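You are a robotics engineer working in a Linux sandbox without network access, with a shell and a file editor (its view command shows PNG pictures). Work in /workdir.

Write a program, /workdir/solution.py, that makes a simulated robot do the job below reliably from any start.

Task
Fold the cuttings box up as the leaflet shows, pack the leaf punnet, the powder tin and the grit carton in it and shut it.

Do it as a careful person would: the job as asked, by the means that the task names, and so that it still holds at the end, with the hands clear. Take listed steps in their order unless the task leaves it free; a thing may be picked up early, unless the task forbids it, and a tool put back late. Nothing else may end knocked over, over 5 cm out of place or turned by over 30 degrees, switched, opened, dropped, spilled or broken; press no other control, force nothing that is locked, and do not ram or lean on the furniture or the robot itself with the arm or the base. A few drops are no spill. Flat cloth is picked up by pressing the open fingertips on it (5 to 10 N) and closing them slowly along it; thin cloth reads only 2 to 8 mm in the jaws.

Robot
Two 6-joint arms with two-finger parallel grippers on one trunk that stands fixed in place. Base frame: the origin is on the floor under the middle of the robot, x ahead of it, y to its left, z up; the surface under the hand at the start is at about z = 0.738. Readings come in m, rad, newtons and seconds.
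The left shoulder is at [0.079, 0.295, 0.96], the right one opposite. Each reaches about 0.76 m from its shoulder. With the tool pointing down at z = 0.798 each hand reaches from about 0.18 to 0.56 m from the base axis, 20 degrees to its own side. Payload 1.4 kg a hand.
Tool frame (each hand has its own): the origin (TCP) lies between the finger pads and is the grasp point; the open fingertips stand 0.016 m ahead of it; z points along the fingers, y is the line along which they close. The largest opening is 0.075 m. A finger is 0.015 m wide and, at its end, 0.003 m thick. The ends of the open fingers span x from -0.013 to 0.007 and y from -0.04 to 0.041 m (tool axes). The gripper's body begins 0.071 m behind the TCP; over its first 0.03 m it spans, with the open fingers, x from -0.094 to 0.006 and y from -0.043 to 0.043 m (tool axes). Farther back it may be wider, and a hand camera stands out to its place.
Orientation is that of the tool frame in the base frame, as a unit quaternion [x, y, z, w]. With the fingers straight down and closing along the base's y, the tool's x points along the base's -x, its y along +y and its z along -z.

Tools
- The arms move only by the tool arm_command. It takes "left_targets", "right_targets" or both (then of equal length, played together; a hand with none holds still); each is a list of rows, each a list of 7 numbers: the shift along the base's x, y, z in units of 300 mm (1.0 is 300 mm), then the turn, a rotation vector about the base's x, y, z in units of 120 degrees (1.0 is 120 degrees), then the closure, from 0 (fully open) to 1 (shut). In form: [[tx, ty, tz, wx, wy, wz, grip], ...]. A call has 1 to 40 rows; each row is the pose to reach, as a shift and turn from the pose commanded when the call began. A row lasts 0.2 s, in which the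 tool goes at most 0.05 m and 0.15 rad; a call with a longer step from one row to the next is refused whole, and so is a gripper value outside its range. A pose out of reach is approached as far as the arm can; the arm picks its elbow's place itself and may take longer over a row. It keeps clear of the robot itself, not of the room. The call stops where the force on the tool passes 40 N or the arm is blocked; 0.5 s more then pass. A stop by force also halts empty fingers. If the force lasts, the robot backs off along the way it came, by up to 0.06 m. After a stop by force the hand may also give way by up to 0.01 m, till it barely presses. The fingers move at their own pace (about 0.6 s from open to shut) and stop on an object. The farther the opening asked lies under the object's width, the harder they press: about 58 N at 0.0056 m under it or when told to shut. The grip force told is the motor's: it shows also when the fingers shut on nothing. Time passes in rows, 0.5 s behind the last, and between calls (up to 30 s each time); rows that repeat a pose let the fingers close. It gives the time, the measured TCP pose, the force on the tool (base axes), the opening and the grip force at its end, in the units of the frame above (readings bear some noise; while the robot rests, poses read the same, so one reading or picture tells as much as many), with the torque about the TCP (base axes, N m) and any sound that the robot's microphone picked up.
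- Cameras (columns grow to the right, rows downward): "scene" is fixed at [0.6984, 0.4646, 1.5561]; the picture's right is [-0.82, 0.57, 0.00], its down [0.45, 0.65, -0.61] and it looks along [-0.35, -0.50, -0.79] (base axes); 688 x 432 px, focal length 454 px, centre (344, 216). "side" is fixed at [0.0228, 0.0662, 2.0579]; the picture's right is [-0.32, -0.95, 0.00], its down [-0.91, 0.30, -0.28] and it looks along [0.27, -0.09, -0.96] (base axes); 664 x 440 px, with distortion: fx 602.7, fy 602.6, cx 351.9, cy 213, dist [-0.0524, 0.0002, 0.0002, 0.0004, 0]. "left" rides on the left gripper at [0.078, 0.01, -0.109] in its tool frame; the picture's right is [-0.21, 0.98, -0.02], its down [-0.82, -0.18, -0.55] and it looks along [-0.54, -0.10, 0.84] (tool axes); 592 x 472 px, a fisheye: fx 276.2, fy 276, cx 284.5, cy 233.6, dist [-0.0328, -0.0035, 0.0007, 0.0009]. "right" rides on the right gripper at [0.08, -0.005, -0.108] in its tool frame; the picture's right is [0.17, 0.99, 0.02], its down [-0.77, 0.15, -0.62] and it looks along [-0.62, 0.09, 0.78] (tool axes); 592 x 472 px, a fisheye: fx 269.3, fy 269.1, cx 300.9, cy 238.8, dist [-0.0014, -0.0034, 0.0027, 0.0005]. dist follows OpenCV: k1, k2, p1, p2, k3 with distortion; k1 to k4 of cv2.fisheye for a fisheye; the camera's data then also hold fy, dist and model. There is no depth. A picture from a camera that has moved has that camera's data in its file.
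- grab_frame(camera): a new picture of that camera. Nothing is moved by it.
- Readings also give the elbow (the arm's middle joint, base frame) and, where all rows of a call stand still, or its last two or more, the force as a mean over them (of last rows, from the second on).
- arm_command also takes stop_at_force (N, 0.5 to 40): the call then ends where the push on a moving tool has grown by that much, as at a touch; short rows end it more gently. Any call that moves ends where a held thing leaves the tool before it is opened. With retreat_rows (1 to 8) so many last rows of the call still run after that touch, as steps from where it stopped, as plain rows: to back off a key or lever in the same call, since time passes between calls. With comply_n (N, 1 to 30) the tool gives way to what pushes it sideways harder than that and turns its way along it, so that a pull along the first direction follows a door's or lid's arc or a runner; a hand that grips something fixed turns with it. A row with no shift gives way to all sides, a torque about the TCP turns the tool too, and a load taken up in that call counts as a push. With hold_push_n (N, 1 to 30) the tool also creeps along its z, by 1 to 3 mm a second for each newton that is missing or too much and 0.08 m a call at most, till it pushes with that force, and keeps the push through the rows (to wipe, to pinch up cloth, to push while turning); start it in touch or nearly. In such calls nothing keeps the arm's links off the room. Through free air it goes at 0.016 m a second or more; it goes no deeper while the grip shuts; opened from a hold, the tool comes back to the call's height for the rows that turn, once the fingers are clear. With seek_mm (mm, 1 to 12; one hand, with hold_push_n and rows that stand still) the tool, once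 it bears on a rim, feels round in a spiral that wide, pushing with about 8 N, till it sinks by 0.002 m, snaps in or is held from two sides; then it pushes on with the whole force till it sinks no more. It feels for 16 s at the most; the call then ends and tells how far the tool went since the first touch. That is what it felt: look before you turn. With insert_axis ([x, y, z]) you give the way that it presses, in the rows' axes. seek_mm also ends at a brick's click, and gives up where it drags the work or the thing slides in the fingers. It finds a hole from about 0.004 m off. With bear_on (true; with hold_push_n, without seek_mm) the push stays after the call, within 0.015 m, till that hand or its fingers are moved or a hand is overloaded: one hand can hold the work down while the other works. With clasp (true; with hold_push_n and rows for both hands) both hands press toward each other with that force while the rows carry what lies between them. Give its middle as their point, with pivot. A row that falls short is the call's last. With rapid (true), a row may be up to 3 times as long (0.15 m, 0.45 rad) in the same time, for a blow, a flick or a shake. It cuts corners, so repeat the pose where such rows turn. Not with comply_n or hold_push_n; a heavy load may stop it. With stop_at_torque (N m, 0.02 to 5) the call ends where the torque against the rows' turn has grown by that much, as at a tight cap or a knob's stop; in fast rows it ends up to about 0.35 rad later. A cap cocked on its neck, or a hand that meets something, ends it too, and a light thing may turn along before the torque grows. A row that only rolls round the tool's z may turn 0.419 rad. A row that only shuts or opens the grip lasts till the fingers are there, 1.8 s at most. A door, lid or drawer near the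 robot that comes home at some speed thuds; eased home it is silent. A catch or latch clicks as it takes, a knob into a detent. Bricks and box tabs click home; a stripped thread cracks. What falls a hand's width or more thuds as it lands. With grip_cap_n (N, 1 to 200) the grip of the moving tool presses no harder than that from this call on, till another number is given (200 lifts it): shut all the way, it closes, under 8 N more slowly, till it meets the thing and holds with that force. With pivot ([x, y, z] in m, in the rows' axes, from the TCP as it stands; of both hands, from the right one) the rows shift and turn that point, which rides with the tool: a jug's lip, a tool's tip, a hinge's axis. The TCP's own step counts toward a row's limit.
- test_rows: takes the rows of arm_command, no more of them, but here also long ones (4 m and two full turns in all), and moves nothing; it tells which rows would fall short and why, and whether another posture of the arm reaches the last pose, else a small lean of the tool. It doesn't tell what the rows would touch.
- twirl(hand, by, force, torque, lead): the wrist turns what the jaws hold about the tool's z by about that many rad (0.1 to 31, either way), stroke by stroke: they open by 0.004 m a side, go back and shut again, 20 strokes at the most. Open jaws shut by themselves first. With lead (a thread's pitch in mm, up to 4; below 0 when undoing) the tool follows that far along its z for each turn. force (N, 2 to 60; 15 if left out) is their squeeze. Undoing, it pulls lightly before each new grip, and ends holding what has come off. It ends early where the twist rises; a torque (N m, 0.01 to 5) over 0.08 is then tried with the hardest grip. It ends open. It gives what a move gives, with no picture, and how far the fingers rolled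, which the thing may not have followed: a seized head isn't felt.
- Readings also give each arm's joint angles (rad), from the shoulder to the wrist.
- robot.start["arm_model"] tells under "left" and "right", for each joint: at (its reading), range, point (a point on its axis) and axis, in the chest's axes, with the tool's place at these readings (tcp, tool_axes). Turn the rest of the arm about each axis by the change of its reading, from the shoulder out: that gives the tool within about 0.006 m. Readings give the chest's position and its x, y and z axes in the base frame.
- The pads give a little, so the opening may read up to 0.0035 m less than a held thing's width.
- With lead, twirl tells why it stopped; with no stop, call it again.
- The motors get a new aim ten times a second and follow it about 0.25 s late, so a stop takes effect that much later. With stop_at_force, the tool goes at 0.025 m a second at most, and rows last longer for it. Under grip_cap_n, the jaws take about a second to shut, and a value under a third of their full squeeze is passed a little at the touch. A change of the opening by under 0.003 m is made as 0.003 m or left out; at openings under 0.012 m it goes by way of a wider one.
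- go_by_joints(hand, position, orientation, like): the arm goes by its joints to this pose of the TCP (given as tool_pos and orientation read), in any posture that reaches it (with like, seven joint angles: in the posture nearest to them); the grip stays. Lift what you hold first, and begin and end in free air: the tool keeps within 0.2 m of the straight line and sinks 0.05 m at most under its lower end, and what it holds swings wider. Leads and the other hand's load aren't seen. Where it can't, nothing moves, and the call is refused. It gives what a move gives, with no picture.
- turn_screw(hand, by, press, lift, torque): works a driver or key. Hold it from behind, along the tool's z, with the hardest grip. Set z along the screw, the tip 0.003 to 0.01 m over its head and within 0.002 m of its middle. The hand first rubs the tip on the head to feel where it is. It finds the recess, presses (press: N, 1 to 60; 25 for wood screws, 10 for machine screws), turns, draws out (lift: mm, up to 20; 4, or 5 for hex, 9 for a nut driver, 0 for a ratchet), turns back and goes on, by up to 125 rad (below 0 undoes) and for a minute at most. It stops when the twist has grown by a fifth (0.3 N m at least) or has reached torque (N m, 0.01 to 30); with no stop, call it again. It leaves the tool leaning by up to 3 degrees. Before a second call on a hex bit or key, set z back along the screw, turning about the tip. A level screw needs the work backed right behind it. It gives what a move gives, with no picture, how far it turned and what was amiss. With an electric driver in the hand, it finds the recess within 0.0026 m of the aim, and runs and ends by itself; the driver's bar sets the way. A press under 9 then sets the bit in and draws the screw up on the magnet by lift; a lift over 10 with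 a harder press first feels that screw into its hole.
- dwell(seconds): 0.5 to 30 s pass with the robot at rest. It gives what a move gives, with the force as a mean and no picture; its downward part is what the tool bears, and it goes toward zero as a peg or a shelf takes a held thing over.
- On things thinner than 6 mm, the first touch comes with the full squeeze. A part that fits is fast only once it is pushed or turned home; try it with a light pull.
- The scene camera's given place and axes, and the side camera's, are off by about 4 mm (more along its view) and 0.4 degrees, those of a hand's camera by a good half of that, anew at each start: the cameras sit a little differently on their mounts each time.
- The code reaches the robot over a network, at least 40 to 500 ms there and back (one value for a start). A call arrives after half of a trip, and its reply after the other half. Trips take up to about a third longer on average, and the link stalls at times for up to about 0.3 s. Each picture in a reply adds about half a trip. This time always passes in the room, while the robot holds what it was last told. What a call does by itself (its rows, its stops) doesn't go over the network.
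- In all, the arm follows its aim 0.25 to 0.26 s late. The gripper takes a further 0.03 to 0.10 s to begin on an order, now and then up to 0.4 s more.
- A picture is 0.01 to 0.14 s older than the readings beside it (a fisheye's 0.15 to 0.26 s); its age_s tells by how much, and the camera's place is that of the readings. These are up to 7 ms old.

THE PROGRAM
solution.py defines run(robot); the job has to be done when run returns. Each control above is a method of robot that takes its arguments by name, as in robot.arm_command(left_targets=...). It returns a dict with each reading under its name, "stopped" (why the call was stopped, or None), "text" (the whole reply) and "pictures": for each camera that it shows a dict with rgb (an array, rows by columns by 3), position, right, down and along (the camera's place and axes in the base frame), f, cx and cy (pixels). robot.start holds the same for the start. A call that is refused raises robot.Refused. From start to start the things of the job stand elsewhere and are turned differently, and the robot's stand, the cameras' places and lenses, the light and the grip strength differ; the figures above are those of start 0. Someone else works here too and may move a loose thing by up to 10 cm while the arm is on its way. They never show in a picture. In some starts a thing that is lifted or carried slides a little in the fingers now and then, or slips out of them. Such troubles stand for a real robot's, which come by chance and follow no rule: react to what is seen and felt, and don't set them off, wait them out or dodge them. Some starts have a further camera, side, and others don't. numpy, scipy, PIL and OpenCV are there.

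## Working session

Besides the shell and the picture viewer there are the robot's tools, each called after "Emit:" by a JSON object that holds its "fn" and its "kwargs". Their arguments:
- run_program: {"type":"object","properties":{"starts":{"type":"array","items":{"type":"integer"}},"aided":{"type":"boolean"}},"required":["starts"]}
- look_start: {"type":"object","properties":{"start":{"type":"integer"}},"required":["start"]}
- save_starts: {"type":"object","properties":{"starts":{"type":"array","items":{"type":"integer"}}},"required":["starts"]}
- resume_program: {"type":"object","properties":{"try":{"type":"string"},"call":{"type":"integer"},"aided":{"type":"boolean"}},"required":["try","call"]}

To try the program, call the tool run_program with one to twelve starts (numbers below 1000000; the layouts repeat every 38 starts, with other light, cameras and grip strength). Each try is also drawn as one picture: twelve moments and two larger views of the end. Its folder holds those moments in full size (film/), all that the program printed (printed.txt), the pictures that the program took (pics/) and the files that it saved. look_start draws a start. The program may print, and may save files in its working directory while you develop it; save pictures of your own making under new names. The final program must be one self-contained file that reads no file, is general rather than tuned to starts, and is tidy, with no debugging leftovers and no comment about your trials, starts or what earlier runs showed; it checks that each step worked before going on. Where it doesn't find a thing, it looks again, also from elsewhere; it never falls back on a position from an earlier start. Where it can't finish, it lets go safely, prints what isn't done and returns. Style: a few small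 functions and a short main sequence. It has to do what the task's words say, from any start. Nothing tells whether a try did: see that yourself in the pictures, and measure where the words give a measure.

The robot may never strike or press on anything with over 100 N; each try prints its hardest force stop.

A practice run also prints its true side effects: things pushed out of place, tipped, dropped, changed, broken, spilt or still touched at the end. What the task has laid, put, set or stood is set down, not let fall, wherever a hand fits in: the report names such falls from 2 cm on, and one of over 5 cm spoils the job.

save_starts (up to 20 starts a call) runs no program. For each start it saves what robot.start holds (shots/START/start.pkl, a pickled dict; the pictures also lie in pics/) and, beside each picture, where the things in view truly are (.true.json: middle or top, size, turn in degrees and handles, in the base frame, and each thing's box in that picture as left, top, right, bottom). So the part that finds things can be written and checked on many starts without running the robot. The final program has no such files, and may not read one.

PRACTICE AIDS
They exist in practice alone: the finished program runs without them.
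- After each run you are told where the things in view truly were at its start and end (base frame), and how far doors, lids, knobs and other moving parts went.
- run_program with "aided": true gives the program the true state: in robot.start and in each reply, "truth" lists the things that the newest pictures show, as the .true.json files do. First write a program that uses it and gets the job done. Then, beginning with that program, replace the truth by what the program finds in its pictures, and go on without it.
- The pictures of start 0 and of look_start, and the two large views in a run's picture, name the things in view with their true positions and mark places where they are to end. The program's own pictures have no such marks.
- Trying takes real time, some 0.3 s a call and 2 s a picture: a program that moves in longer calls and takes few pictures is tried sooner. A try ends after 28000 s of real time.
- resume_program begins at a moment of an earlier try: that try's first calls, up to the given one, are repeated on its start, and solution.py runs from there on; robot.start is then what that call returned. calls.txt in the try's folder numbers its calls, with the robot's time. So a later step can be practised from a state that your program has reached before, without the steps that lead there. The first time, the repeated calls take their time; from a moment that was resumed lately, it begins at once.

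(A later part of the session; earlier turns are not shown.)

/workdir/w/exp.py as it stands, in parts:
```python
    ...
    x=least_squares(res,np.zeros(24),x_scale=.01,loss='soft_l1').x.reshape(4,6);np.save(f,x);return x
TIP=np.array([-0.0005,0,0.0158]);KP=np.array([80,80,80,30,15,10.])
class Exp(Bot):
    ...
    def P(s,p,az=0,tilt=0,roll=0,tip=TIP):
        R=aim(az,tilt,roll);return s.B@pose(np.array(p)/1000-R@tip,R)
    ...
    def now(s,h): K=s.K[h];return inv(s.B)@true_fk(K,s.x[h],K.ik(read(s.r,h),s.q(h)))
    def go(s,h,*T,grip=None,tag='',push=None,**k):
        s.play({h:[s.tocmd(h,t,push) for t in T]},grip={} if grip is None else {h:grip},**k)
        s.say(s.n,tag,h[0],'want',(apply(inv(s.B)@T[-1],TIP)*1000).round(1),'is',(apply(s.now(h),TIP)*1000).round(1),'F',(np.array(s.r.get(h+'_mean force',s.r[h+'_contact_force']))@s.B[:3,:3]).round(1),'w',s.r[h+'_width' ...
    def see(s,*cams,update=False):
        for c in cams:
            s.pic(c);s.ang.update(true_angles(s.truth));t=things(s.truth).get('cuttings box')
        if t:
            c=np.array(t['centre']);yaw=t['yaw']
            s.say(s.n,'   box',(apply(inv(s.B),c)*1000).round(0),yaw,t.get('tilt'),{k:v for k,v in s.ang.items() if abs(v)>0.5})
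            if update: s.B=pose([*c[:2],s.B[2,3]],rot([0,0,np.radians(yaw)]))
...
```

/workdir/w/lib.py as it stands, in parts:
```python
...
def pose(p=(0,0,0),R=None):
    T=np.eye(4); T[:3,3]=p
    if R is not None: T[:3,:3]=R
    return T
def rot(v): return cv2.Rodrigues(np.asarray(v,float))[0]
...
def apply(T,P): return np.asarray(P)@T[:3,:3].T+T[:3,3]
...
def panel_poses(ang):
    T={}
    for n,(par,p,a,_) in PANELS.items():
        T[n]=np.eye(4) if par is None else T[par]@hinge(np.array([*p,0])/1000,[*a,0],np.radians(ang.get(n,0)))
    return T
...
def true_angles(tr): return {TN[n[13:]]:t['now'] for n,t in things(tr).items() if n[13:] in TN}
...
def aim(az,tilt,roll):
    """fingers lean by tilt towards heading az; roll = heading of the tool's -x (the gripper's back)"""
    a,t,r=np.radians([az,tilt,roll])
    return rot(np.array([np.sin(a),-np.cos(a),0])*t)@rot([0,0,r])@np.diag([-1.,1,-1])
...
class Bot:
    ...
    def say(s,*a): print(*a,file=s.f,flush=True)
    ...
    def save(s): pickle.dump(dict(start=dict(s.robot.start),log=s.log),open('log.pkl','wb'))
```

View /workdir/start0/pics/000_scene.png

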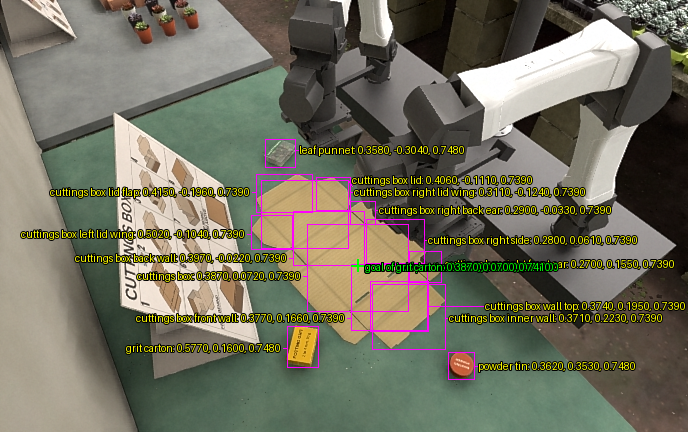

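```bash
cd /workdir && ls runs/016_start23 runs/016_start23/film runs/004_start23/pics | head -80; cat w/cal2.py; ls shots/23/pics; cat shots/23/pics/*scene.true.json | head -c 5000
```

```text
runs/004_start23/pics:
000_left.json
000_left.png
000_right.json
000_right.png
000_scene.json
000_scene.png
000_side.json
000_side.png
004_left.json
004_left.png
006_left.json
006_left.png
009_left.json
009_left.png
011_left.json
011_left.png
014_left.json
014_left.png
016_left.json
016_left.png
019_left.json
019_left.png
021_left.json
021_left.png
024_left.json
024_left.png
026_left.json
026_left.png
029_left.json
029_left.png
031_left.json
031_left.png
034_left.json
034_left.png
036_left.json
036_left.png
039_left.json
039_left.png
041_left.json
041_left.png
044_left.json
044_left.png
046_left.json
046_left.png
049_left.json
049_left.png
051_left.json
051_left.png
054_left.json
054_left.png
056_left.json
056_left.png
060_right.json
060_right.png
063_right.json
063_right.png
065_right.json
065_right.png
068_right.json
068_right.png
071_right.json
071_right.png
074_right.json
074_right.png
076_right.json
076_right.png
079_right.json
079_right.png
081_right.json
081_right.png
083_right.json
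083_right.png
086_right.json
086_right.png
088_right.json
088_right.png
091_right.json
091_right.png
093_right.json
from lib import *
from scipy.optimize import least_squares
np.set_printoptions(suppress=True,linewidth=200)
D=pickle.load(open('cal1.pkl','rb'))
I=np.eye(4)
sc=np.array([1e3,1e3,1e3,57.3,57.3,57.3])
for (s,h),L in D.items():
    st=pickle.load(open(f'/workdir/shots/{s}/start.pkl','rb'));K=Kin(st,h)
    Q=[K.ik(Tr,q) for q,Tr,Tt,n,_ in L]
    def grav(q):
        Lk=K.chain(q);a=np.einsum('nij,nj->ni',Lk[:,:3,:3],K.ax);p=np.einsum('nij,nj->ni',Lk[:,:3,:3],K.pt)+Lk[:,:3,3]
        T=Lk[-1]@K.home
        com=[(1,(p[1]+p[2])/2,1.3),(2,(p[2]+p[3])/2,0.9),(3,(p[3]+p[4])/2,.45),(4,p[5],.35),(5,apply(T,[-.044,0,-.09]),.6)]
        return np.array([sum(m*np.cross(c-p[j],[0,0,-9.81])@a[j] for k,c,m in com if k>=j) for j in range(6)])
    G=[grav(q) for q in Q]
    for name,use in(('off+cam',[1,0,1,0]),('off+base+cam',[1,1,1,0]),('+sag',[1,1,1,1])):
        def res(x,raw=False):
            x=x.reshape(4,6)*np.array(use)[:,None]
            O=pose(K.pt[0])
            r=np.array([gap(O@step(I,x[1])@inv(O)@K.fk(q+x[0]+x[3]*g)@step(I,x[2]),l[2]) for q,g,l in zip(Q,G,L)])
            if raw: return r
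            return np.r_[(r*[1e3,1e3,1e3,200,200,200]).ravel(),x[0]/0.05,x[1]/[.005,.005,.005,.02,.02,.02],x[2]/[.002,.002,.002,.005,.005,.005],x[3]/.01]
        o=least_squares(res,np.zeros(24),x_scale=.01,loss='soft_l1')
        x=o.x.reshape(4,6)
        print(s,h,len(L),name.ljust(13),(res(o.x,True).std(0)*sc).round(2),*( [np.degrees(x[0]).round(1),(x[1]*sc).round(1),(x[2]*sc).round(1),np.degrees(x[3]).round(2)] if use[3] else []))
from collections import defaultdict
R=defaultdict(list)
for L in D.values():
    for l in L:
        d=l[4]
        for e,m in zip(d['E'][d['ok']],d['mm'][d['ok']]): R[e].append(m)
for e in sorted(R):
    if e<25: print(OUT[e]*1000,OUT[(e+1)%len(OUT)]*1000,np.median(R[e]).round(2),np.median(R.get(48-e,[0])).round(2))
print(np.median(R[49]))
000_left.json
000_left.png
000_left.true.json
000_right.json
000_right.png
000_right.true.json
000_scene.json
000_scene.png
000_scene.true.json
000_side.json
000_side.png
000_side.true.json
{"time_s": 0.0, "things": [{"name": "cuttings box", "centre": [0.337, 0.042, 0.733], "size": [0.163, 0.138, 0.003], "yaw": -179.0, "tilt": 0, "foot_top_z": [0.732, 0.735], "box": [243, 191, 336, 247]}, {"name": "leaf punnet", "centre": [0.285, 0.298, 0.742], "size": [0.065, 0.047, 0.02], "yaw": -20.0, "tilt": 0, "foot_top_z": [0.732, 0.752], "box": [218, 155, 246, 172]}, {"name": "cuttings box inside", "top": [0.337, 0.04, 0.735], "size": [0.136, 0.101], "yaw": -179.0}, {"name": "powder tin", "centre": [0.382, 0.264, 0.743], "size": [0.048, 0.048, 0.022], "yaw": 85.0, "tilt": 0, "foot_top_z": [0.732, 0.754], "box": [271, 154, 283, 169]}, {"name": "grit carton", "centre": [0.371, -0.407, 0.742], "size": [0.062, 0.04, 0.02], "yaw": 44.0, "tilt": 0, "foot_top_z": [0.732, 0.752], "box": [394, 346, 429, 392]}, {"name": "cuttings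 box inner wall", "centre": [0.334, 0.194, 0.733], "handles": [[0.334, 0.211, 0.733]], "moves": "turns", "axis": [1.0, 0.02, 0.0], "pivot": [0.335, 0.169, 0.733], "now": -0.0, "shut_open": [90.0, 0.0], "box": [232, 169, 299, 197]}, {"name": "cuttings box wall top", "centre": [0.335, 0.166, 0.733], "moves": "turns", "axis": [1.0, 0.02, 0.0], "pivot": [0.335, 0.162, 0.733], "now": -0.0, "shut_open": [90.0, 0.0], "box": [237, 179, 300, 198]}, {"name": "cuttings box front wall", "centre": [0.335, 0.137, 0.733], "moves": "turns", "axis": [1.0, 0.02, 0.0], "pivot": [0.336, 0.111, 0.733], "now": -0.0, "shut_open": [90.0, 0.0], "box": [236, 180, 310, 210]}, {"name": "cuttings box right back ear", "centre": [0.231, -0.054, 0.733], "handles": [[0.236, -0.076, 0.733]], "moves": "turns", "axis": [-1.0, -0.02, 0.0], "pivot": [0.23, -0.025, 0.733], "now": 0.0, "shut_open": [90.0, 0.0], "box": [241, 247, 272, 271]}, {"name": "cuttings box left front ear", "centre": [0.442, 0.139, 0.733], "handles": [[0.432, 0.161, 0.733]], "moves": "turns", "axis": [1.0, 0.02, 0.0], "pivot": [0.443, 0.11, 0.733], "now": -0.0, "shut_open": [90.0, 0.0], "box": [302, 175, 329, 191]}, {"name": "cuttings box right lid wing", "centre": [0.244, -0.147, 0.733], "handles": [[0.228, -0.159, 0.733]], "moves": "turns", "axis": [-0.02, 1.0, 0.0], "pivot": [0.263, -0.143, 0.733], "now": 0.0, "shut_open": [90.0, 0.0], "box": [264, 264, 299, 307]}, {"name": "cuttings box right front ear", "centre": [0.228, 0.135, 0.733], "handles": [[0.232, 0.158, 0.733]], "moves": "turns", "axis": [1.0, 0.02, 0.0], "pivot": [0.228, 0.106, 0.733], "now": -0.0, "shut_open": [90.0, 0.0], "box": [217, 197, 242, 217]}, {"name": "cuttings box back wall", "centre": [0.338, -0.053, 0.733], "moves": "turns", "axis": [-1.0, -0.02, 0.0], "pivot":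 [0.338, -0.027, 0.733], "now": -0.0, "shut_open": [90.0, 0.0], "box": [264, 224, 347, 264]}, {"name": "cuttings box lid", "centre": [0.34, -0.142, 0.733], "moves": "turns", "axis": [-1.0, -0.02, 0.0], "pivot": [0.339, -0.078, 0.733], "now": 0.0, "shut_open": [90.0, 0.0], "box": [275, 239, 376, 308]}, {"name": "cuttings box right side", "centre": [0.23, 0.04, 0.733], "moves": "turns", "axis": [-0.02, 1.0, 0.0], "pivot": [0.255, 0.041, 0.733], "now": -0.0, "shut_open": [90.0, 0.0], "box": [221, 211, 263, 255]}, {"name": "cuttings box left side", "centre": [0.444, 0.044, 0.733], "moves": "turns", "axis": [0.02, -1.0, 0.0], "pivot": [0.418, 0.043, 0.733], "now": -0.0, "shut_open": [90.0, 0.0], "box": [310, 186, 356, 224]}]}
```

View /workdir/w/b.png

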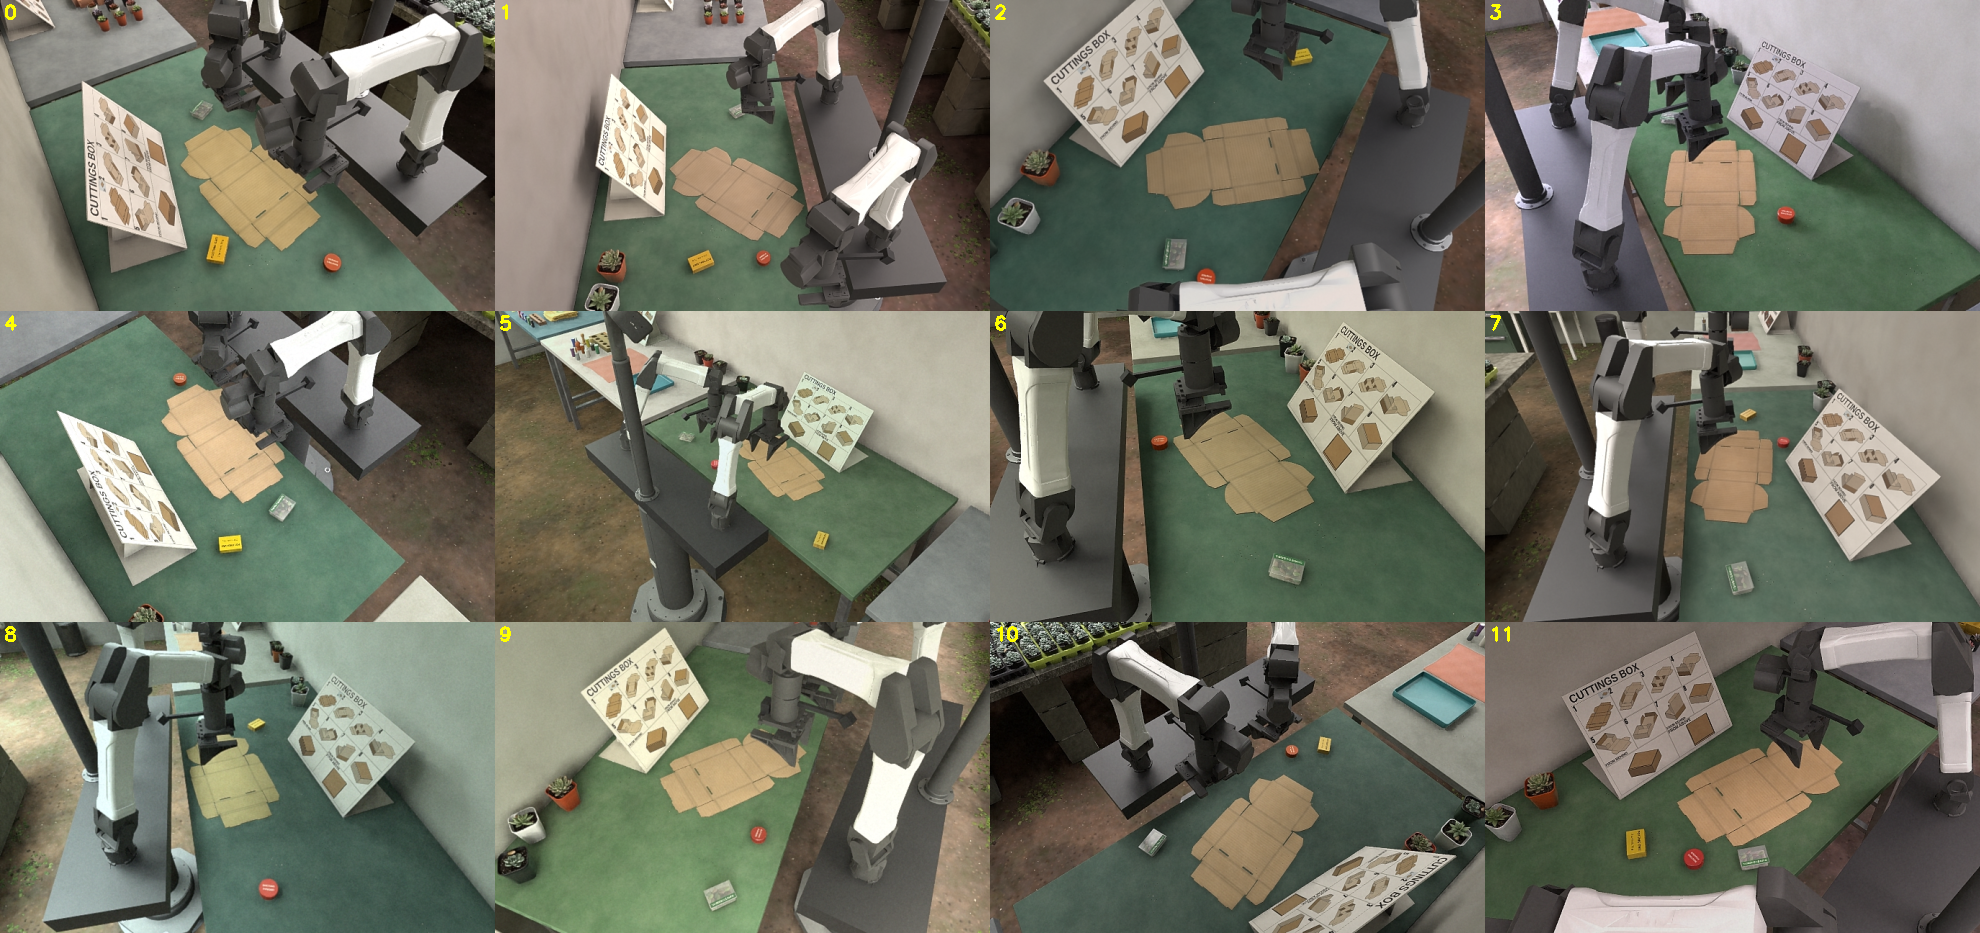

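```bash
cd /workdir && ls runs/016_start23 runs/016_start23/film; tail -30 runs/016_start23/log.txt
```

```text
runs/016_start23:
calls.txt
film
film.png
log.pkl
log.txt
pics
printed.txt
solution.py

runs/016_start23/film:
00_0s.png
01_12s.png
02_29s.png
03_40s.png
04_51s.png
05_70s.png
06_83s.png
07_102s.png
08_115s.png
09_128s.png
10_151s.png
11_163s.png
76  r want [  0.  259.8  26.2] is [  1.2 265.3  23.5] F [ 1.6 12.   1.9] w 0.0605
RES (5, 12, 12, 45, 5) [2.1, 2.2, 2.1] [  1.6 287.    2.9] [-1.4, -12.0, 1.9]
77  r want [  0.  281.8  26.2] is [ -0.6 281.6  25.5] F [-4.   2.8 -2.9] w 0.0598
78  r want [  0.  269.1  10.6] is [ -1.9 269.   13.4] F [-0.3  1.   2.1] w 0.0598
79  r want [  0.  266.1   2.6] is [  1.8 267.7   2.4] F [0.3 1.1 2.6] w 0.0598
80  r want [  0.  261.1   2.6] is [  1.5 258.2   2.9] F [-0.3  6.6  0.7] w 0.0605
81  r want [  0.  261.1   2.6] is [  2.4 258.9   1. ] F [ 0.9  2.6 14.5] w 0.0602
82  r want [  0. 265.  15.] is [  2.1 262.5  15.9] F [5.4 3.2 3.9] w 0.0602
83  r want [  0. 265.  20.] is [  2.2 262.5  17.5] F [-0.7  5.2 -1. ] w 0.0605
84  r want [  0. 255.  20.] is [  1.8 261.5  15.8] F [-1.4  8.9 -0.1] w 0.0605
RES (5, 20, 8, 30, 5) [2.5, 3.8, 2.4] [  2.1 288.    1.6] [1.6, -8.9, -0.1]
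85  r want [  0. 277.  20.] is [ -0.1 276.1  19.4] F [ 5.2 -0.7  1.4] w 0.0598
86  r want [  0.  270.8  18.3] is [ -2.1 269.1  19.9] F [-1.9  1.6 -0.6] w 0.0598
87  r want [  0.  267.8  10.3] is [ -0.9 268.5  10.6] F [3.5 1.4 5. ] w 0.0598
88  r want [  0.  262.8  10.3] is [  0.4 260.4  11.4] F [1.6 5.2 2.3] w 0.0602
89  r want [  0.  262.8  10.3] is [  0.9 261.4  10. ] F [-0.   4.6 16.6] w 0.0598
90  r want [  0.  269.8  21.2] is [  0.7 267.4  23.3] F [-1.7  4.2  2.3] w 0.0602
91  r want [  0.  269.8  26.2] is [  0.7 267.4  24. ] F [ 1.9  3.8 -1.1] w 0.0602
92  r want [  0.  259.8  26.2] is [ -2.8 266.3  23.5] F [-0.5  9.3  0.2] w 0.0605
RES (20, 20, 8, 45, 5) [1.0, 1.0, 0.9] [ -2.8 288.    2.7] [0.7, -9.3, 0.2]
93  r want [  0.  281.8  26.2] is [ -0.2 281.4  26.5] F [-1.4 -1.5  1.5] w 0.0598
94  r want [  0.  269.1  10.6] is [ -1.  269.2  12.9] F [-0.5 -0.2  1.6] w 0.0598
95  r want [  0.  266.1   2.6] is [ -0.1 266.9   2.3] F [-0.6  0.5  2.2] w 0.0598
96  r want [  0.  261.1   2.6] is [  0.3 258.5   2.9] F [0.7 7.  0.5] w 0.0605
97  r want [  0.  261.1   2.6] is [  0.8 258.9   1.7] F [2.6 4.4 9.7] w 0.0602
98  r want [  0.  269.8  21.2] is [  0.9 267.3  23.3] F [2.3 5.  1.8] w 0.0602
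99  r want [  0.  269.8  23.2] is [  1.  266.8  23.8] F [4.7 3.2 2.7] w 0.0602
100  r want [  0.  259.8  23.2] is [ -0.4 258.8  23.4] F [-2.3  5.8 -0.4] w 0.0602
RES (5, 12, 8, 45, 2) [3.4, 4.0, 7.7] [ -0.4 280.1   2.4] [2.4, -5.8, -0.4]
101  r want [  0.  281.8  23.2] is [ -1.1 280.7  23.6] F [-3.   0.3 -2.1] w 0.0598
```

```bash
cd /workdir && sed -i 's/KP=np.array(\[80,80,80,30,15,10.\])/KP=np.array([80,80,80,10,10,10.])/' w/exp.py && cat > solution.py <<'E'
import sys;sys.path.insert(0,'/workdir/w')
from exp import *
def run(robot):
    b=Exp(robot,23);P=b.P;F,B='left','right'
    b.go(B,P((0,300,120),0,0,180),grip=0)
    b.go(F,P((0,130,30),110,55,200),grip=1)
    for f in(1,24): b.go(F,P((0,130,4),110,55,200),hold=3,speed=.05,push=(0,0,-f))
    Z=np.array([0,0,1.]);e=np.array([0,291,0.]);d=np.array([0,-1,0.]);tip=TIP+[0,-.03,0];L=43
    b.see(B)
    fl=lambda:true_angles(b.r['truth'])
    t0,dn,f,t1,z=5,10,6,55,5
    O=(-90,t0,180);O1=(-90,t1,180)
    b.go(B,P(e-8*d+30*Z,*O,tip=tip),P(e-8*d+8*Z,*O,tip=tip),grip=.2)
    b.go(B,P(e-5*d,*O,tip=tip),speed=.05,push=-2*Z)
    b.go(B,P(e,*O,tip=tip),speed=.05,push=f*d-2*Z)
    b.go(B,P(e,*O,tip=tip),speed=.05,push=f*d-dn*Z)
    b.go(B,P(e,*O1,tip=tip),speed=.03,push=f*d-2*Z)
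    b.go(B,P(e+z*Z,*O1,tip=tip),speed=.03,push=f*d)
    b.go(B,P(e+z*Z+10*d,*O1,tip=tip),speed=.03,push=f*d)
    b.say('RES',fl(),(apply(b.now(B),tip)*1000).round(1),b.r[B+'_contact_force'])
    H=np.array([0,248,1.5])
    def arc(a):
        t=np.radians(a);return P(H+30*(-d*np.cos(t)+Z*np.sin(t))-2*(d*np.sin(t)+Z*np.cos(t)),-90,np.clip(75-a,10,55),180,tip=tip)
    a0=15
    for a1 in(30,45,60,90,120,150,170):
        b.go(B,*[arc(a) for a in np.linspace(a0,a1,6)],speed=.05,hold=2);A=fl();f=b.r[B+'_mean force']
        a0=max(10,a1-75)
        b.go(B,*[arc(a) for a in np.linspace(a1,a0,6)],speed=.05);A1=fl()
        b.r=robot.dwell(seconds=10)
        b.say('RES',a1,A['flap'],A.get('lid'),f,'->',A1['flap'],fl()['flap'])
    b.see('scene','side',B)
    b.save()
E
```

```text
(no output)
```

Emit:
{"fn": "run_program", "kwargs": {"starts": [23], "aided": true}}

```text
start 23: the program ran to its end; ended at 140 s after 36 calls; force stops 0; side effects: flat box back is still touched; flat box lid is still touched; picture: runs/017_start23/film.png
truly, at the start (base frame, m): cuttings box middle [0.337, 0.042, 0.733], turned -179.0 degrees; leaf punnet middle [0.285, 0.298, 0.742], turned -20.0 degrees; cuttings box inside top [0.337, 0.04, 0.735], turned -179.0 degrees; powder tin middle [0.382, 0.264, 0.743], turned 85.0 degrees; grit carton middle [0.371, -0.407, 0.742], turned 44.0 degrees; cuttings box inner wall middle [0.334, 0.194, 0.733], turned to -0.0 degrees (shut 90.0, open 0.0); cuttings box wall top middle [0.335, 0.166, 0.733], turned to -0.0 degrees (shut 90.0, open 0.0); cuttings box front wall middle [0.335, 0.137, 0.733], turned to -0.0 degrees (shut 90.0, open 0.0); cuttings box right back ear middle [0.231, -0.054, 0.733], turned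 to 0.0 degrees (shut 90.0, open 0.0); cuttings box left front ear middle [0.442, 0.139, 0.733], turned to -0.0 degrees (shut 90.0, open 0.0); cuttings box right lid wing middle [0.244, -0.147, 0.733], turned to 0.0 degrees (shut 90.0, open 0.0); cuttings box right front ear middle [0.228, 0.135, 0.733], turned to -0.0 degrees (shut 90.0, open 0.0); cuttings box back wall middle [0.338, -0.053, 0.733], turned to -0.0 degrees (shut 90.0, open 0.0); cuttings box lid middle [0.34, -0.142, 0.733], turned to 0.0 degrees (shut 90.0, open 0.0); cuttings box right side middle [0.23, 0.04, 0.733], turned to -0.0 degrees (shut 90.0, open 0.0); cuttings box left side middle [0.444, 0.044, 0.733], turned to -0.0 degrees (shut 90.0, open 0.0)
truly, at the end (base frame, m): cuttings box middle [0.337, 0.041, 0.733], turned -179.0 degrees; leaf punnet middle [0.285, 0.298, 0.742], turned -20.0 degrees; cuttings box inside top [0.337, 0.04, 0.735], turned -179.0 degrees; powder tin middle [0.382, 0.264, 0.743], turned 85.0 degrees; grit carton middle [0.371, -0.407, 0.742], turned 44.0 degrees; cuttings box back wall middle [0.339, -0.053, 0.733], turned to -0.0 degrees (shut 90.0, open 0.0); cuttings box lid middle [0.34, -0.143, 0.733], turned to 0.1 degrees (shut 90.0, open 0.0); cuttings box lid flap middle [0.342, -0.228, 0.733], turned to -0.0 degrees (shut 90.0, open 0.0); cuttings box right back ear middle [0.232, -0.055, 0.733], turned to -0.0 degrees (shut 90.0, open 0.0); cuttings box right lid wing middle [0.244, -0.148, 0.733], turned to 0.1 degrees (shut 90.0, open 0.0); cuttings box left lid wing middle [0.437, -0.144, 0.733], turned to 0.1 degrees (shut 90.0, open 0.0); cuttings box left back ear middle [0.446, -0.051, 0.733], turned to -0.0 degrees (shut 90.0, open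 0.0); cuttings box right side middle [0.23, 0.04, 0.733], turned to -0.0 degrees (shut 90.0, open 0.0); cuttings box left side middle [0.444, 0.043, 0.733], turned to -0.0 degrees (shut 90.0, open 0.0); cuttings box front wall middle [0.336, 0.136, 0.733], turned to 0.0 degrees (shut 90.0, open 0.0); cuttings box right front ear middle [0.229, 0.135, 0.733], turned to 0.0 degrees (shut 90.0, open 0.0)
truly, parts that move: cuttings box inner wall turns from 90 (shut) to 0 (open) degrees: -0 at the start, -0 to -0 on the way, -0 at the end; cuttings box wall top turns from 90 (shut) to 0 (open) degrees: -0 at the start, -0 to -0 on the way, -0 at the end; cuttings box front wall turns from 90 (shut) to 0 (open) degrees: -0 at the start, -0 to -0 on the way, 0 at the end; cuttings box right back ear turns from 90 (shut) to 0 (open) degrees: 0 at the start, 0 to 0 on the way, -0 at the end; cuttings box left front ear turns from 90 (shut) to 0 (open) degrees: -0 at the start, -0 to -0 on the way, -0 at the end; cuttings box right lid wing turns from 90 (shut) to 0 (open) degrees: 0 at the start, 0 to 0.1 on the way, 0.1 at the end; cuttings box right front ear turns from 90 (shut) to 0 (open) degrees: -0 at the start, -0 to -0 on the way, 0 at the end; cuttings box back wall turns from 90 (shut) to 0 (open) degrees: -0 at the start, -0.1 to -0 on the way, -0 at the end
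```

```bash
cd /workdir && cat runs/017_start23/log.txt | cut -c1-220
```

```text
1  r want [  0. 300. 120.] is [ -1.8 298.3 121.5] F [2.  0.2 0.6] w 0.0749
2  l want [ -0. 130.  30.] is [ -1.9 128.3  30.9] F [ 0.4 -1.2  2.6] w 0.0
3  l want [ -0. 130.   4.] is [  0.6 127.6   3.5] F [ 1.  -1.7  3.2] w 0.0
4  l want [ -0. 130.   4.] is [ 11.6 118.5  -8.9] F [ 2.4 -4.8 25.2] w 0.0
5    box [0. 0. 1.] -179.0 0 {}
6  r want [  0.  269.1  10.6] is [ -2.  268.7  11.7] F [-3.4 -0.7  0.3] w 0.0598
7  r want [  0.  266.1   2.6] is [ -1.  267.9   2.2] F [-0.8  1.4  3.7] w 0.0598
8  r want [  0.  261.1   2.6] is [ -0.3 258.1   3.1] F [-0.8  6.1  1.5] w 0.0605
9  r want [  0.  261.1   2.6] is [ -0.3 258.6   2.2] F [-1.3  3.3  9.6] w 0.0602
10  r want [ -0.  273.8  24.6] is [ -0.1 272.   27.2] F [-0.4  3.3  0.1] w 0.0598
11  r want [ -0.  273.8  29.6] is [  0.5 271.8  28.8] F [2.1 4.3 0.1] w 0.0602
12  r want [  0.  263.8  29.6] is [  0.1 269.1  29.8] F [-1.9 11.   1.5] w 0.0602
RES {'back': -0.0, 'flap': -0.0, 'lid': 0.1, 'bearR': -0.0, 'bearL': -0.0, 'wingR': 0.1, 'wingL': 0.1, 'sideR': -0.0, 'sideL': -0.0, 'front': 0.0, 'fearR': 0.0} [  0.5 286.5   5.4] [2.1, -11.0, 1.5]
13  r want [ -0.  253.8  36. ] is [  0.7 253.3  35.1] F [-1.2  1.1 -1.1] w 0.0598
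14  r want [  0.  260.7  29.3] is [  0.8 260.4  30.2] F [ 1.6 -0.6  0.6] w 0.0598
RES 30 -0.0 0.1 [1.25, -1.03, -1.07] -> -0.0 -0.0
15  r want [  0.  244.6  36.3] is [  0.8 244.5  35.6] F [-0.6  0.4 -1. ] w 0.0598
16  r want [  0.  260.7  29.3] is [  0.7 260.1  30.1] F [ 1.2 -0.   0.7] w 0.0598
RES 45 -0.0 0.1 [0.56, -0.42, -1.0] -> -0.0 -0.0
17  r want [  0.  235.8  34.2] is [  1.3 236.7  32.3] F [ 0.2  0.6 -1.8] w 0.0598
18  r want [  0.  260.7  29.3] is [  0.8 261.1  30.8] F [ 1.2 -1.4  0.7] w 0.0598
RES 60 -0.0 0.1 [-0.15, -0.62, -1.82] -> -0.0 -0.0
19  r want [  0.  220.5  36.7] is [  0.6 221.   36.5] F [ 1.4  1.1 -0.6] w 0.0598
20  r want [  0.  260.3  31.9] is [  0.  259.6  32.3] F [ 3.9 -1.2  2.9] w 0.0598
RES 90 -0.0 0.1 [-1.4, -1.08, -0.6] -> -0.0 -0.0
21  r want [  0.  205.2  33.7] is [  0.3 205.5  35.2] F [2.8 1.2 0.8] w 0.0598
22  r want [  0.  244.6  36.3] is [ -0.9 245.3  38.3] F [ 4.6 -2.   2.5] w 0.0598
RES 120 -0.0 0.1 [-2.74, -1.25, 0.82] -> -0.0 -0.0
23  r want [  0.  193.5  23.4] is [  0.2 194.2  25.3] F [2.4 1.1 1. ] w 0.0598
24  r want [  0.  228.2  35.2] is [  1.1 227.   34.4] F [-0.8 -0.1  0.3] w 0.0598
RES 150 -0.0 0.1 [-2.34, -1.16, 1.0] -> -0.0 -0.0
25  r want [  0.  189.3  13.9] is [  1.2 190.6  15.9] F [2.3 1.1 1.5] w 0.0598
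26  r want [  0.  217.8  36.8] is [  0.9 215.7  35.7] F [-3.1 -0.5 -1.4] w 0.0598
RES 170 -0.0 0.1 [-2.27, -1.17, 1.52] -> -0.0 -0.0
29    box [0. 1. 1.] -179.0 0 {}
```

```bash
cd /workdir && cat > solution.py <<'E'
import sys;sys.path.insert(0,'/workdir/w')
from exp import *
def run(robot):
    b=Exp(robot,23);P=b.P;F,B='left','right'
    b.go(B,P((0,300,120),0,0,180),grip=0)
    b.go(F,P((0,138,30),110,45,200),grip=1)
    for f in(1,24): b.go(F,P((0,138,4),110,45,200),hold=3,speed=.05,push=(0,0,-f))
    Z=np.array([0,0,1.]);e=np.array([0,291,0.]);d=np.array([0,-1,0.]);tip=TIP+[0,-.03,0];L=43
    E=np.cross(d,Z)
    def W(p,yaw=0,t0=0,tw=0,t1=0):
        r=np.radians
        R=rot(E*r(t1))@rot(d*r(tw))@rot(Z*r(yaw))@rot(E*r(t0))@aim(0,0,180)
        return b.B@pose(np.array(p)/1000-R@tip,R)
    b.see(B)
    fl=lambda:true_angles(b.r['truth']).get('flap')
    H=np.array([0,248,1.5])
    # yaw>0: the -x side of the box leads; twist<0 about d=-y raises the -x side
    for yaw,t0,tw0,tw1,f in((20,3,0,-25,8),(-20,3,0,25,8),(10,3,0,-25,8),(-10,3,0,25,8),(20,10,0,-25,8),(-20,10,0,25,8),(20,5,10,-20,8),(-20,5,-10,20,8),(35,10,0,-25,8),(-35,10,0,25,8)):
        b.go(B,W(e-10*d+30*Z,yaw,t0,tw0),W(e-10*d+8*Z,yaw,t0,tw0),grip=.2)
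        b.go(B,W(e-7*d,yaw,t0,tw0),speed=.05,push=-3*Z)
        b.go(B,W(e-2*d,yaw,t0,tw0),speed=.05,push=f*d-3*Z)
        b.go(B,W(e-2*d,yaw,t0,tw0),speed=.05,push=f*d-8*Z)
        b.go(B,W(e-2*d+2*Z,yaw,t0,tw1),speed=.05,push=f*d-2*Z);A=[fl()]
        b.go(B,W(e+2*Z,0,0,tw1,5),speed=.05,push=f*d-2*Z);A+=[fl()]
        b.go(B,W(e+2*Z,0,0,tw1,30),speed=.05,push=f*d-2*Z);A+=[fl()]
        for a in(12,24):
            u=-d*np.cos(np.radians(a))+Z*np.sin(np.radians(a))
            b.go(B,W(H+u*42,0,0,tw1,30),speed=.05,push=-f*u*.8);A+=[fl()]
            if A[-1]>13:break
        b.say('RES',(yaw,t0,tw0,tw1,f),A,(apply(b.now(B),tip)*1000).round(1),b.r[B+'_contact_force'])
        b.go(B,W(e-15*d+10*Z,0,0,tw1,30),speed=.05);b.say('RES    rest',fl())
    b.save()
E
```

```text
(no output)
```

Emit:
{"fn": "run_program", "kwargs": {"starts": [23], "aided": true}}

```text
start 23: the program ran to its end; ended at 157 s after 105 calls; force stops 0; side effects: flat box lid is still touched; picture: runs/018_start23/film.png
truly, at the start (base frame, m): cuttings box middle [0.337, 0.042, 0.733], turned -179.0 degrees; leaf punnet middle [0.285, 0.298, 0.742], turned -20.0 degrees; cuttings box inside top [0.337, 0.04, 0.735], turned -179.0 degrees; powder tin middle [0.382, 0.264, 0.743], turned 85.0 degrees; grit carton middle [0.371, -0.407, 0.742], turned 44.0 degrees; cuttings box inner wall middle [0.334, 0.194, 0.733], turned to -0.0 degrees (shut 90.0, open 0.0); cuttings box wall top middle [0.335, 0.166, 0.733], turned to -0.0 degrees (shut 90.0, open 0.0); cuttings box front wall middle [0.335, 0.137, 0.733], turned to -0.0 degrees (shut 90.0, open 0.0); cuttings box right back ear middle [0.231, -0.054, 0.733], turned to 0.0 degrees (shut 90.0, open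 0.0); cuttings box left front ear middle [0.442, 0.139, 0.733], turned to -0.0 degrees (shut 90.0, open 0.0); cuttings box right lid wing middle [0.244, -0.147, 0.733], turned to 0.0 degrees (shut 90.0, open 0.0); cuttings box right front ear middle [0.228, 0.135, 0.733], turned to -0.0 degrees (shut 90.0, open 0.0); cuttings box back wall middle [0.338, -0.053, 0.733], turned to -0.0 degrees (shut 90.0, open 0.0); cuttings box lid middle [0.34, -0.142, 0.733], turned to 0.0 degrees (shut 90.0, open 0.0); cuttings box right side middle [0.23, 0.04, 0.733], turned to -0.0 degrees (shut 90.0, open 0.0); cuttings box left side middle [0.444, 0.044, 0.733], turned to -0.0 degrees (shut 90.0, open 0.0)
truly, at the end (base frame, m): cuttings box middle [0.336, 0.043, 0.733], turned -179.0 degrees; leaf punnet middle [0.285, 0.298, 0.742], turned -20.0 degrees; cuttings box inside top [0.336, 0.042, 0.735], turned -179.0 degrees; powder tin middle [0.382, 0.264, 0.743], turned 85.0 degrees; grit carton middle [0.371, -0.407, 0.742], turned 44.0 degrees; cuttings box back wall middle [0.338, -0.051, 0.733], turned to -0.0 degrees (shut 90.0, open 0.0); cuttings box lid flap middle [0.341, -0.226, 0.733], turned to -0.0 degrees (shut 90.0, open 0.0); cuttings box lid middle [0.339, -0.141, 0.733], turned to 0.0 degrees (shut 90.0, open 0.0); cuttings box right back ear middle [0.231, -0.053, 0.733], turned to -0.0 degrees (shut 90.0, open 0.0); cuttings box right lid wing middle [0.243, -0.145, 0.733], turned to 0.2 degrees (shut 90.0, open 0.0); cuttings box left back ear middle [0.445, -0.049, 0.733], turned to -0.0 degrees (shut 90.0, open 0.0); cuttings box left lid wing middle [0.435, -0.142, 0.733], turned to 0.2 degrees (shut 90.0, open 0.0); cuttings box right side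 middle [0.229, 0.042, 0.733], turned to -0.0 degrees (shut 90.0, open 0.0); cuttings box left side middle [0.443, 0.045, 0.733], turned to 0.0 degrees (shut 90.0, open 0.0); cuttings box front wall middle [0.335, 0.138, 0.733], turned to 0.0 degrees (shut 90.0, open 0.0); cuttings box right front ear middle [0.228, 0.137, 0.733], turned to 0.0 degrees (shut 90.0, open 0.0)
truly, parts that move: cuttings box inner wall turns from 90 (shut) to 0 (open) degrees: -0 at the start, -0 to -0 on the way, -0 at the end; cuttings box wall top turns from 90 (shut) to 0 (open) degrees: -0 at the start, -0 to -0 on the way, -0 at the end; cuttings box front wall turns from 90 (shut) to 0 (open) degrees: -0 at the start, -0 to -0 on the way, 0 at the end; cuttings box right back ear turns from 90 (shut) to 0 (open) degrees: 0 at the start, 0 to 0 on the way, -0 at the end; cuttings box left front ear turns from 90 (shut) to 0 (open) degrees: -0 at the start, -0 to -0 on the way, -0 at the end; cuttings box right lid wing turns from 90 (shut) to 0 (open) degrees: 0 at the start, 0 to 0.2 on the way, 0.2 at the end; cuttings box right front ear turns from 90 (shut) to 0 (open) degrees: -0 at the start, -0 to -0 on the way, 0 at the end; cuttings box back wall turns from 90 (shut) to 0 (open) degrees: -0 at the start, -0 to -0 on the way, -0 at the end
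```

```bash
cd /workdir && head -17 runs/018_start23/log.txt; grep -E "RES|call|LIM" runs/018_start23/log.txt | cut -c1-220
```

```text
1  r want [  0. 300. 120.] is [ -1.8 298.3 121.5] F [2.  0.2 0.6] w 0.0749
2  l want [  0. 138.  30.] is [ -1.1 136.2  30. ] F [ 2.1 -3.   2.9] w 0.0
3  l want [  0. 138.   4.] is [  1.1 134.5   3.5] F [ 1.7 -2.   3.5] w 0.0
4  l want [  0. 138.   4.] is [ 10.1 125.8  -9. ] F [ 2.7 -3.6 25.3] w 0.0
5    box [ 1. -2.  1.] -179.0 0 {}
6  r want [ 10.2 272.8   9.6] is [  8.2 272.6  10.5] F [ 1.8 -0.9  2.6] w 0.0598
7  r want [ 10.2 269.8   1.6] is [  8.1 270.9   1.1] F [0.3 0.1 4.6] w 0.0598
8  r want [ 10.2 264.8   1.6] is [  9.  259.2   1.9] F [0.8 7.7 3.7] w 0.0605
9  r want [ 10.2 264.8   1.6] is [  9.  259.5   1.6] F [1.8 7.  8. ] w 0.0605
10  r want [ 10.  264.8  -0.9] is [  6.3 249.6   6.9] F [0.4 2.3 3.6] w 0.0598
11  r want [ -0.  261.1   4.6] is [ -7.  228.5  12.3] F [-1.3 -1.6  0.9] w 0.0598
12  r want [  0. 265.  17.] is [ 11.7 240.9  23.7] F [ 0.7 -0.6  4.4] w 0.0598
13  r want [  0.  263.1  25.2] is [ 12.2 243.1  28.7] F [-0.7 -0.3 -2.3] w 0.0598
14  r want [  0.  260.4  33.6] is [ 13.6 243.5  35. ] F [-3.   1.6 -2.6] w 0.0598
RES (20, 3, 0, -25, 8) [0.0, -0.0, -0.0, -0.0, -0.0] [ 13.5 268.3  18.2] [3.0, -1.5, -2.6]
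15  r want [  0. 280.  25.] is [  1.1 279.3  25.5] F [-2.6 -0.5 -0.5] w 0.0598
RES    rest -0.0
RES (20, 3, 0, -25, 8) [0.0, -0.0, -0.0, -0.0, -0.0] [ 13.5 268.3  18.2] [3.0, -1.5, -2.6]
RES    rest -0.0
RES (-20, 3, 0, 25, 8) [0.0, -0.0, -0.0, -0.0, -0.0] [ -5.  266.5  12.1] [2.1, -0.5, -1.4]
RES    rest -0.0
RES (10, 3, 0, -25, 8) [9.1, -0.0, 1.3, 5.9, 0.2] [ 12.9 273.   15.9] [4.6, -0.2, -4.0]
RES    rest 0.2
RES (-10, 3, 0, 25, 8) [-0.0, -0.0, -0.0, -0.0, -0.0] [ -4.2 267.6  12.6] [-6.1, -0.4, 1.4]
RES    rest -0.0
RES (20, 10, 0, -25, 8) [5.5, 0.1, 1.3, 7.9, 0.3] [ 11.  273.2  16.1] [0.4, -0.4, -2.7]
RES    rest 0.3
RES (-20, 10, 0, 25, 8) [8.3, -0.0, -0.0, -0.0, -0.0] [ -4.1 266.8  13.6] [3.8, -1.3, -2.3]
RES    rest -0.0
RES (20, 5, 10, -20, 8) [9.9, -0.0, -0.0, -0.0, -0.0] [ 11.1 268.8  18.9] [-0.2, 0.2, -2.2]
RES    rest -0.0
RES (-20, 5, -10, 20, 8) [-0.0, -0.0, -0.0, -0.0, -0.0] [ -3.4 266.7  14.5] [0.5, -0.5, -1.3]
RES    rest -0.0
RES (35, 10, 0, -25, 8) [0.1, -0.0, -0.0, -0.0, -0.0] [ 13.8 268.2  17.7] [1.3, -0.8, -1.5]
RES    rest -0.0
RES (-35, 10, 0, 25, 8) [0.0, -0.0, -0.0, -0.0, -0.0] [ -4.  266.7  12.9] [1.5, -0.3, -1.7]
RES    rest -0.0
```

```bash
cd /workdir && cat > solution.py <<'E'
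import sys;sys.path.insert(0,'/workdir/w')
from exp import *
def run(robot):
    b=Exp(robot,23);P=b.P;F,B='left','right'
    b.go(B,P((0,300,120),0,0,180),grip=0)
    b.go(F,P((0,40,30),110,20,200),grip=1)
    for f in(1,24): b.go(F,P((0,40,4),110,20,200),hold=3,speed=.05,push=(0,0,-f))
    Z=np.array([0,0,1.]);e=np.array([0,291,0.]);d=np.array([0,-1,0.]);tip=TIP+[0,-.03,0];L=43
    E=np.cross(d,Z)
    def W(p,t1=0,yaw=0,t0=0,tw=0):
        r=np.radians
        R=rot(E*r(t1))@rot(d*r(tw))@rot(Z*r(yaw))@rot(E*r(t0))@aim(0,0,180)
        return b.B@pose(np.array(p)/1000-R@tip,R)
    b.see(B)
    def fl(): return round(apply(panel_poses(true_angles(b.r['truth']))['flap'],e/1000)[2]*1000,1),round(apply(b.now(B),tip)[2]*1000,1)
    H=np.array([0,248,1.5])
    for t0,dn,f,z,t1 in((5,6,4,15,55),(5,6,7,15,55),(15,6,4,15,55),(5,6,4,25,45),(5,6,4,25,35),(25,6,4,25,55),(0,6,4,15,65),(5,3,2.5,15,55),(0,6,4,15,65)):
        b.go(B,W(e-10*d+30*Z,t0),W(e-10*d+8*Z,t0),grip=.2)
        b.go(B,W(e-6*d,t0),speed=.05,push=-3*Z)
        b.go(B,W(e,t0),speed=.05,push=(f+1)*d-3*Z)
        b.go(B,W(e,t0),speed=.05,push=f*d-dn*Z);A=[fl()]
        b.go(B,W(e+z*Z,t0),speed=.05,push=f*d);A+=[fl()]
        b.go(B,W(e+z*Z,t1),speed=.05,push=f*d);A+=[fl()]
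        b.go(B,W(e+z*Z+10*d,t1),speed=.05,push=f*d);A+=[fl()]
        b.say('RES',(t0,dn,f,z,t1),np.array(A).ravel(),(apply(b.now(B),tip)*1000).round(1),b.r[B+'_contact_force'])
        if t1==65 and b.n>65:break
        b.go(B,W(e-15*d+10*Z,t1),speed=.05)
    b.go(B,W(e+12*d+4*Z,65),speed=.05)
    b.go(F,P((0,40,30),110,20,200),P((0,138,30),110,45,200))
    for f in(1,20): b.go(F,P((0,138,4),110,45,200),hold=3,speed=.05,push=(0,0,-f))
    fl=lambda:true_angles(b.r['truth'])
    def arc(a):
        t=np.radians(a);return P(H+30*(-d*np.cos(t)+Z*np.sin(t))-2*(d*np.sin(t)+Z*np.cos(t)),-90,np.clip(75-a,10,60),180,tip=tip)
    a0=15
    for a1 in(30,45,60,90,120,150,170):
        b.go(B,*[arc(a) for a in np.linspace(a0,a1,6)],speed=.05,hold=2);A=fl();f=b.r[B+'_mean force']
        a0=max(10,a1-75)
        b.go(B,*[arc(a) for a in np.linspace(a1,a0,6)],speed=.05);A1=fl()
        b.r=robot.dwell(seconds=5)
        b.say('RES',a1,A['flap'],A.get('lid'),f,'->',A1['flap'],fl()['flap'])
    b.save()
E
```

```text
(no output)
```

Emit:
{"fn": "run_program", "kwargs": {"starts": [23], "aided": true}}

```text
start 23: the program ran to its end; ended at 211 s after 101 calls; force stops 0; side effects: flat box lid is still touched; picture: runs/019_start23/film.png
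truly, at the start (base frame, m): cuttings box middle [0.337, 0.042, 0.733], turned -179.0 degrees; leaf punnet middle [0.285, 0.298, 0.742], turned -20.0 degrees; cuttings box inside top [0.337, 0.04, 0.735], turned -179.0 degrees; powder tin middle [0.382, 0.264, 0.743], turned 85.0 degrees; grit carton middle [0.371, -0.407, 0.742], turned 44.0 degrees; cuttings box inner wall middle [0.334, 0.194, 0.733], turned to -0.0 degrees (shut 90.0, open 0.0); cuttings box wall top middle [0.335, 0.166, 0.733], turned to -0.0 degrees (shut 90.0, open 0.0); cuttings box front wall middle [0.335, 0.137, 0.733], turned to -0.0 degrees (shut 90.0, open 0.0); cuttings box right back ear middle [0.231, -0.054, 0.733], turned to 0.0 degrees (shut 90.0, open 0.0); cuttings box left front ear middle [0.442, 0.139, 0.733], turned to -0.0 degrees (shut 90.0, open 0.0); cuttings box right lid wing middle [0.244, -0.147, 0.733], turned to 0.0 degrees (shut 90.0, open 0.0); cuttings box right front ear middle [0.228, 0.135, 0.733], turned to -0.0 degrees (shut 90.0, open 0.0); cuttings box back wall middle [0.338, -0.053, 0.733], turned to -0.0 degrees (shut 90.0, open 0.0); cuttings box lid middle [0.34, -0.142, 0.733], turned to 0.0 degrees (shut 90.0, open 0.0); cuttings box right side middle [0.23, 0.04, 0.733], turned to -0.0 degrees (shut 90.0, open 0.0); cuttings box left side middle [0.444, 0.044, 0.733], turned to -0.0 degrees (shut 90.0, open 0.0)
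truly, at the end (base frame, m): cuttings box middle [0.335, 0.044, 0.733], turned -179.0 degrees; leaf punnet middle [0.285, 0.298, 0.742], turned -20.0 degrees; cuttings box inside top [0.335, 0.043, 0.735], turned -179.0 degrees; powder tin middle [0.382, 0.264, 0.743], turned 85.0 degrees; grit carton middle [0.371, -0.407, 0.742], turned 44.0 degrees; cuttings box back wall middle [0.337, -0.05, 0.733], turned to -0.0 degrees (shut 90.0, open 0.0); cuttings box lid middle [0.339, -0.14, 0.733], turned to 0.0 degrees (shut 90.0, open 0.0); cuttings box lid flap middle [0.34, -0.225, 0.733], turned to -0.0 degrees (shut 90.0, open 0.0); cuttings box right back ear middle [0.23, -0.052, 0.733], turned to 0.0 degrees (shut 90.0, open 0.0); cuttings box right lid wing middle [0.243, -0.145, 0.733], turned to 0.1 degrees (shut 90.0, open 0.0); cuttings box left lid wing middle [0.435, -0.141, 0.733], turned to 0.1 degrees (shut 90.0, open 0.0); cuttings box left back ear middle [0.444, -0.048, 0.733], turned to 0.0 degrees (shut 90.0, open 0.0); cuttings box right side middle [0.228, 0.042, 0.733], turned to 0.0 degrees (shut 90.0, open 0.0); cuttings box left side middle [0.442, 0.046, 0.733], turned to 0.0 degrees (shut 90.0, open 0.0); cuttings box front wall middle [0.333, 0.139, 0.733], turned to 0.0 degrees (shut 90.0, open 0.0); cuttings box right front ear middle [0.226, 0.137, 0.733], turned to 0.0 degrees (shut 90.0, open 0.0)
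truly, parts that move: cuttings box inner wall turns from 90 (shut) to 0 (open) degrees: -0 at the start, -0 to -0 on the way, -0 at the end; cuttings box wall top turns from 90 (shut) to 0 (open) degrees: -0 at the start, -0 to -0 on the way, -0 at the end; cuttings box front wall turns from 90 (shut) to 0 (open) degrees: -0 at the start, -0 to -0 on the way, 0 at the end; cuttings box right back ear turns from 90 (shut) to 0 (open) degrees: 0 at the start, 0 to 0 on the way, 0 at the end; cuttings box left front ear turns from 90 (shut) to 0 (open) degrees: -0 at the start, -0 to -0 on the way, 0 at the end; cuttings box right lid wing turns from 90 (shut) to 0 (open) degrees: 0 at the start, 0 to 0.1 on the way, 0.1 at the end; cuttings box right front ear turns from 90 (shut) to 0 (open) degrees: -0 at the start, -0 to -0 on the way, 0 at the end; cuttings box back wall turns from 90 (shut) to 0 (open) degrees: -0 at the start, -0 to 3.8 on the way, -0 at the end
```

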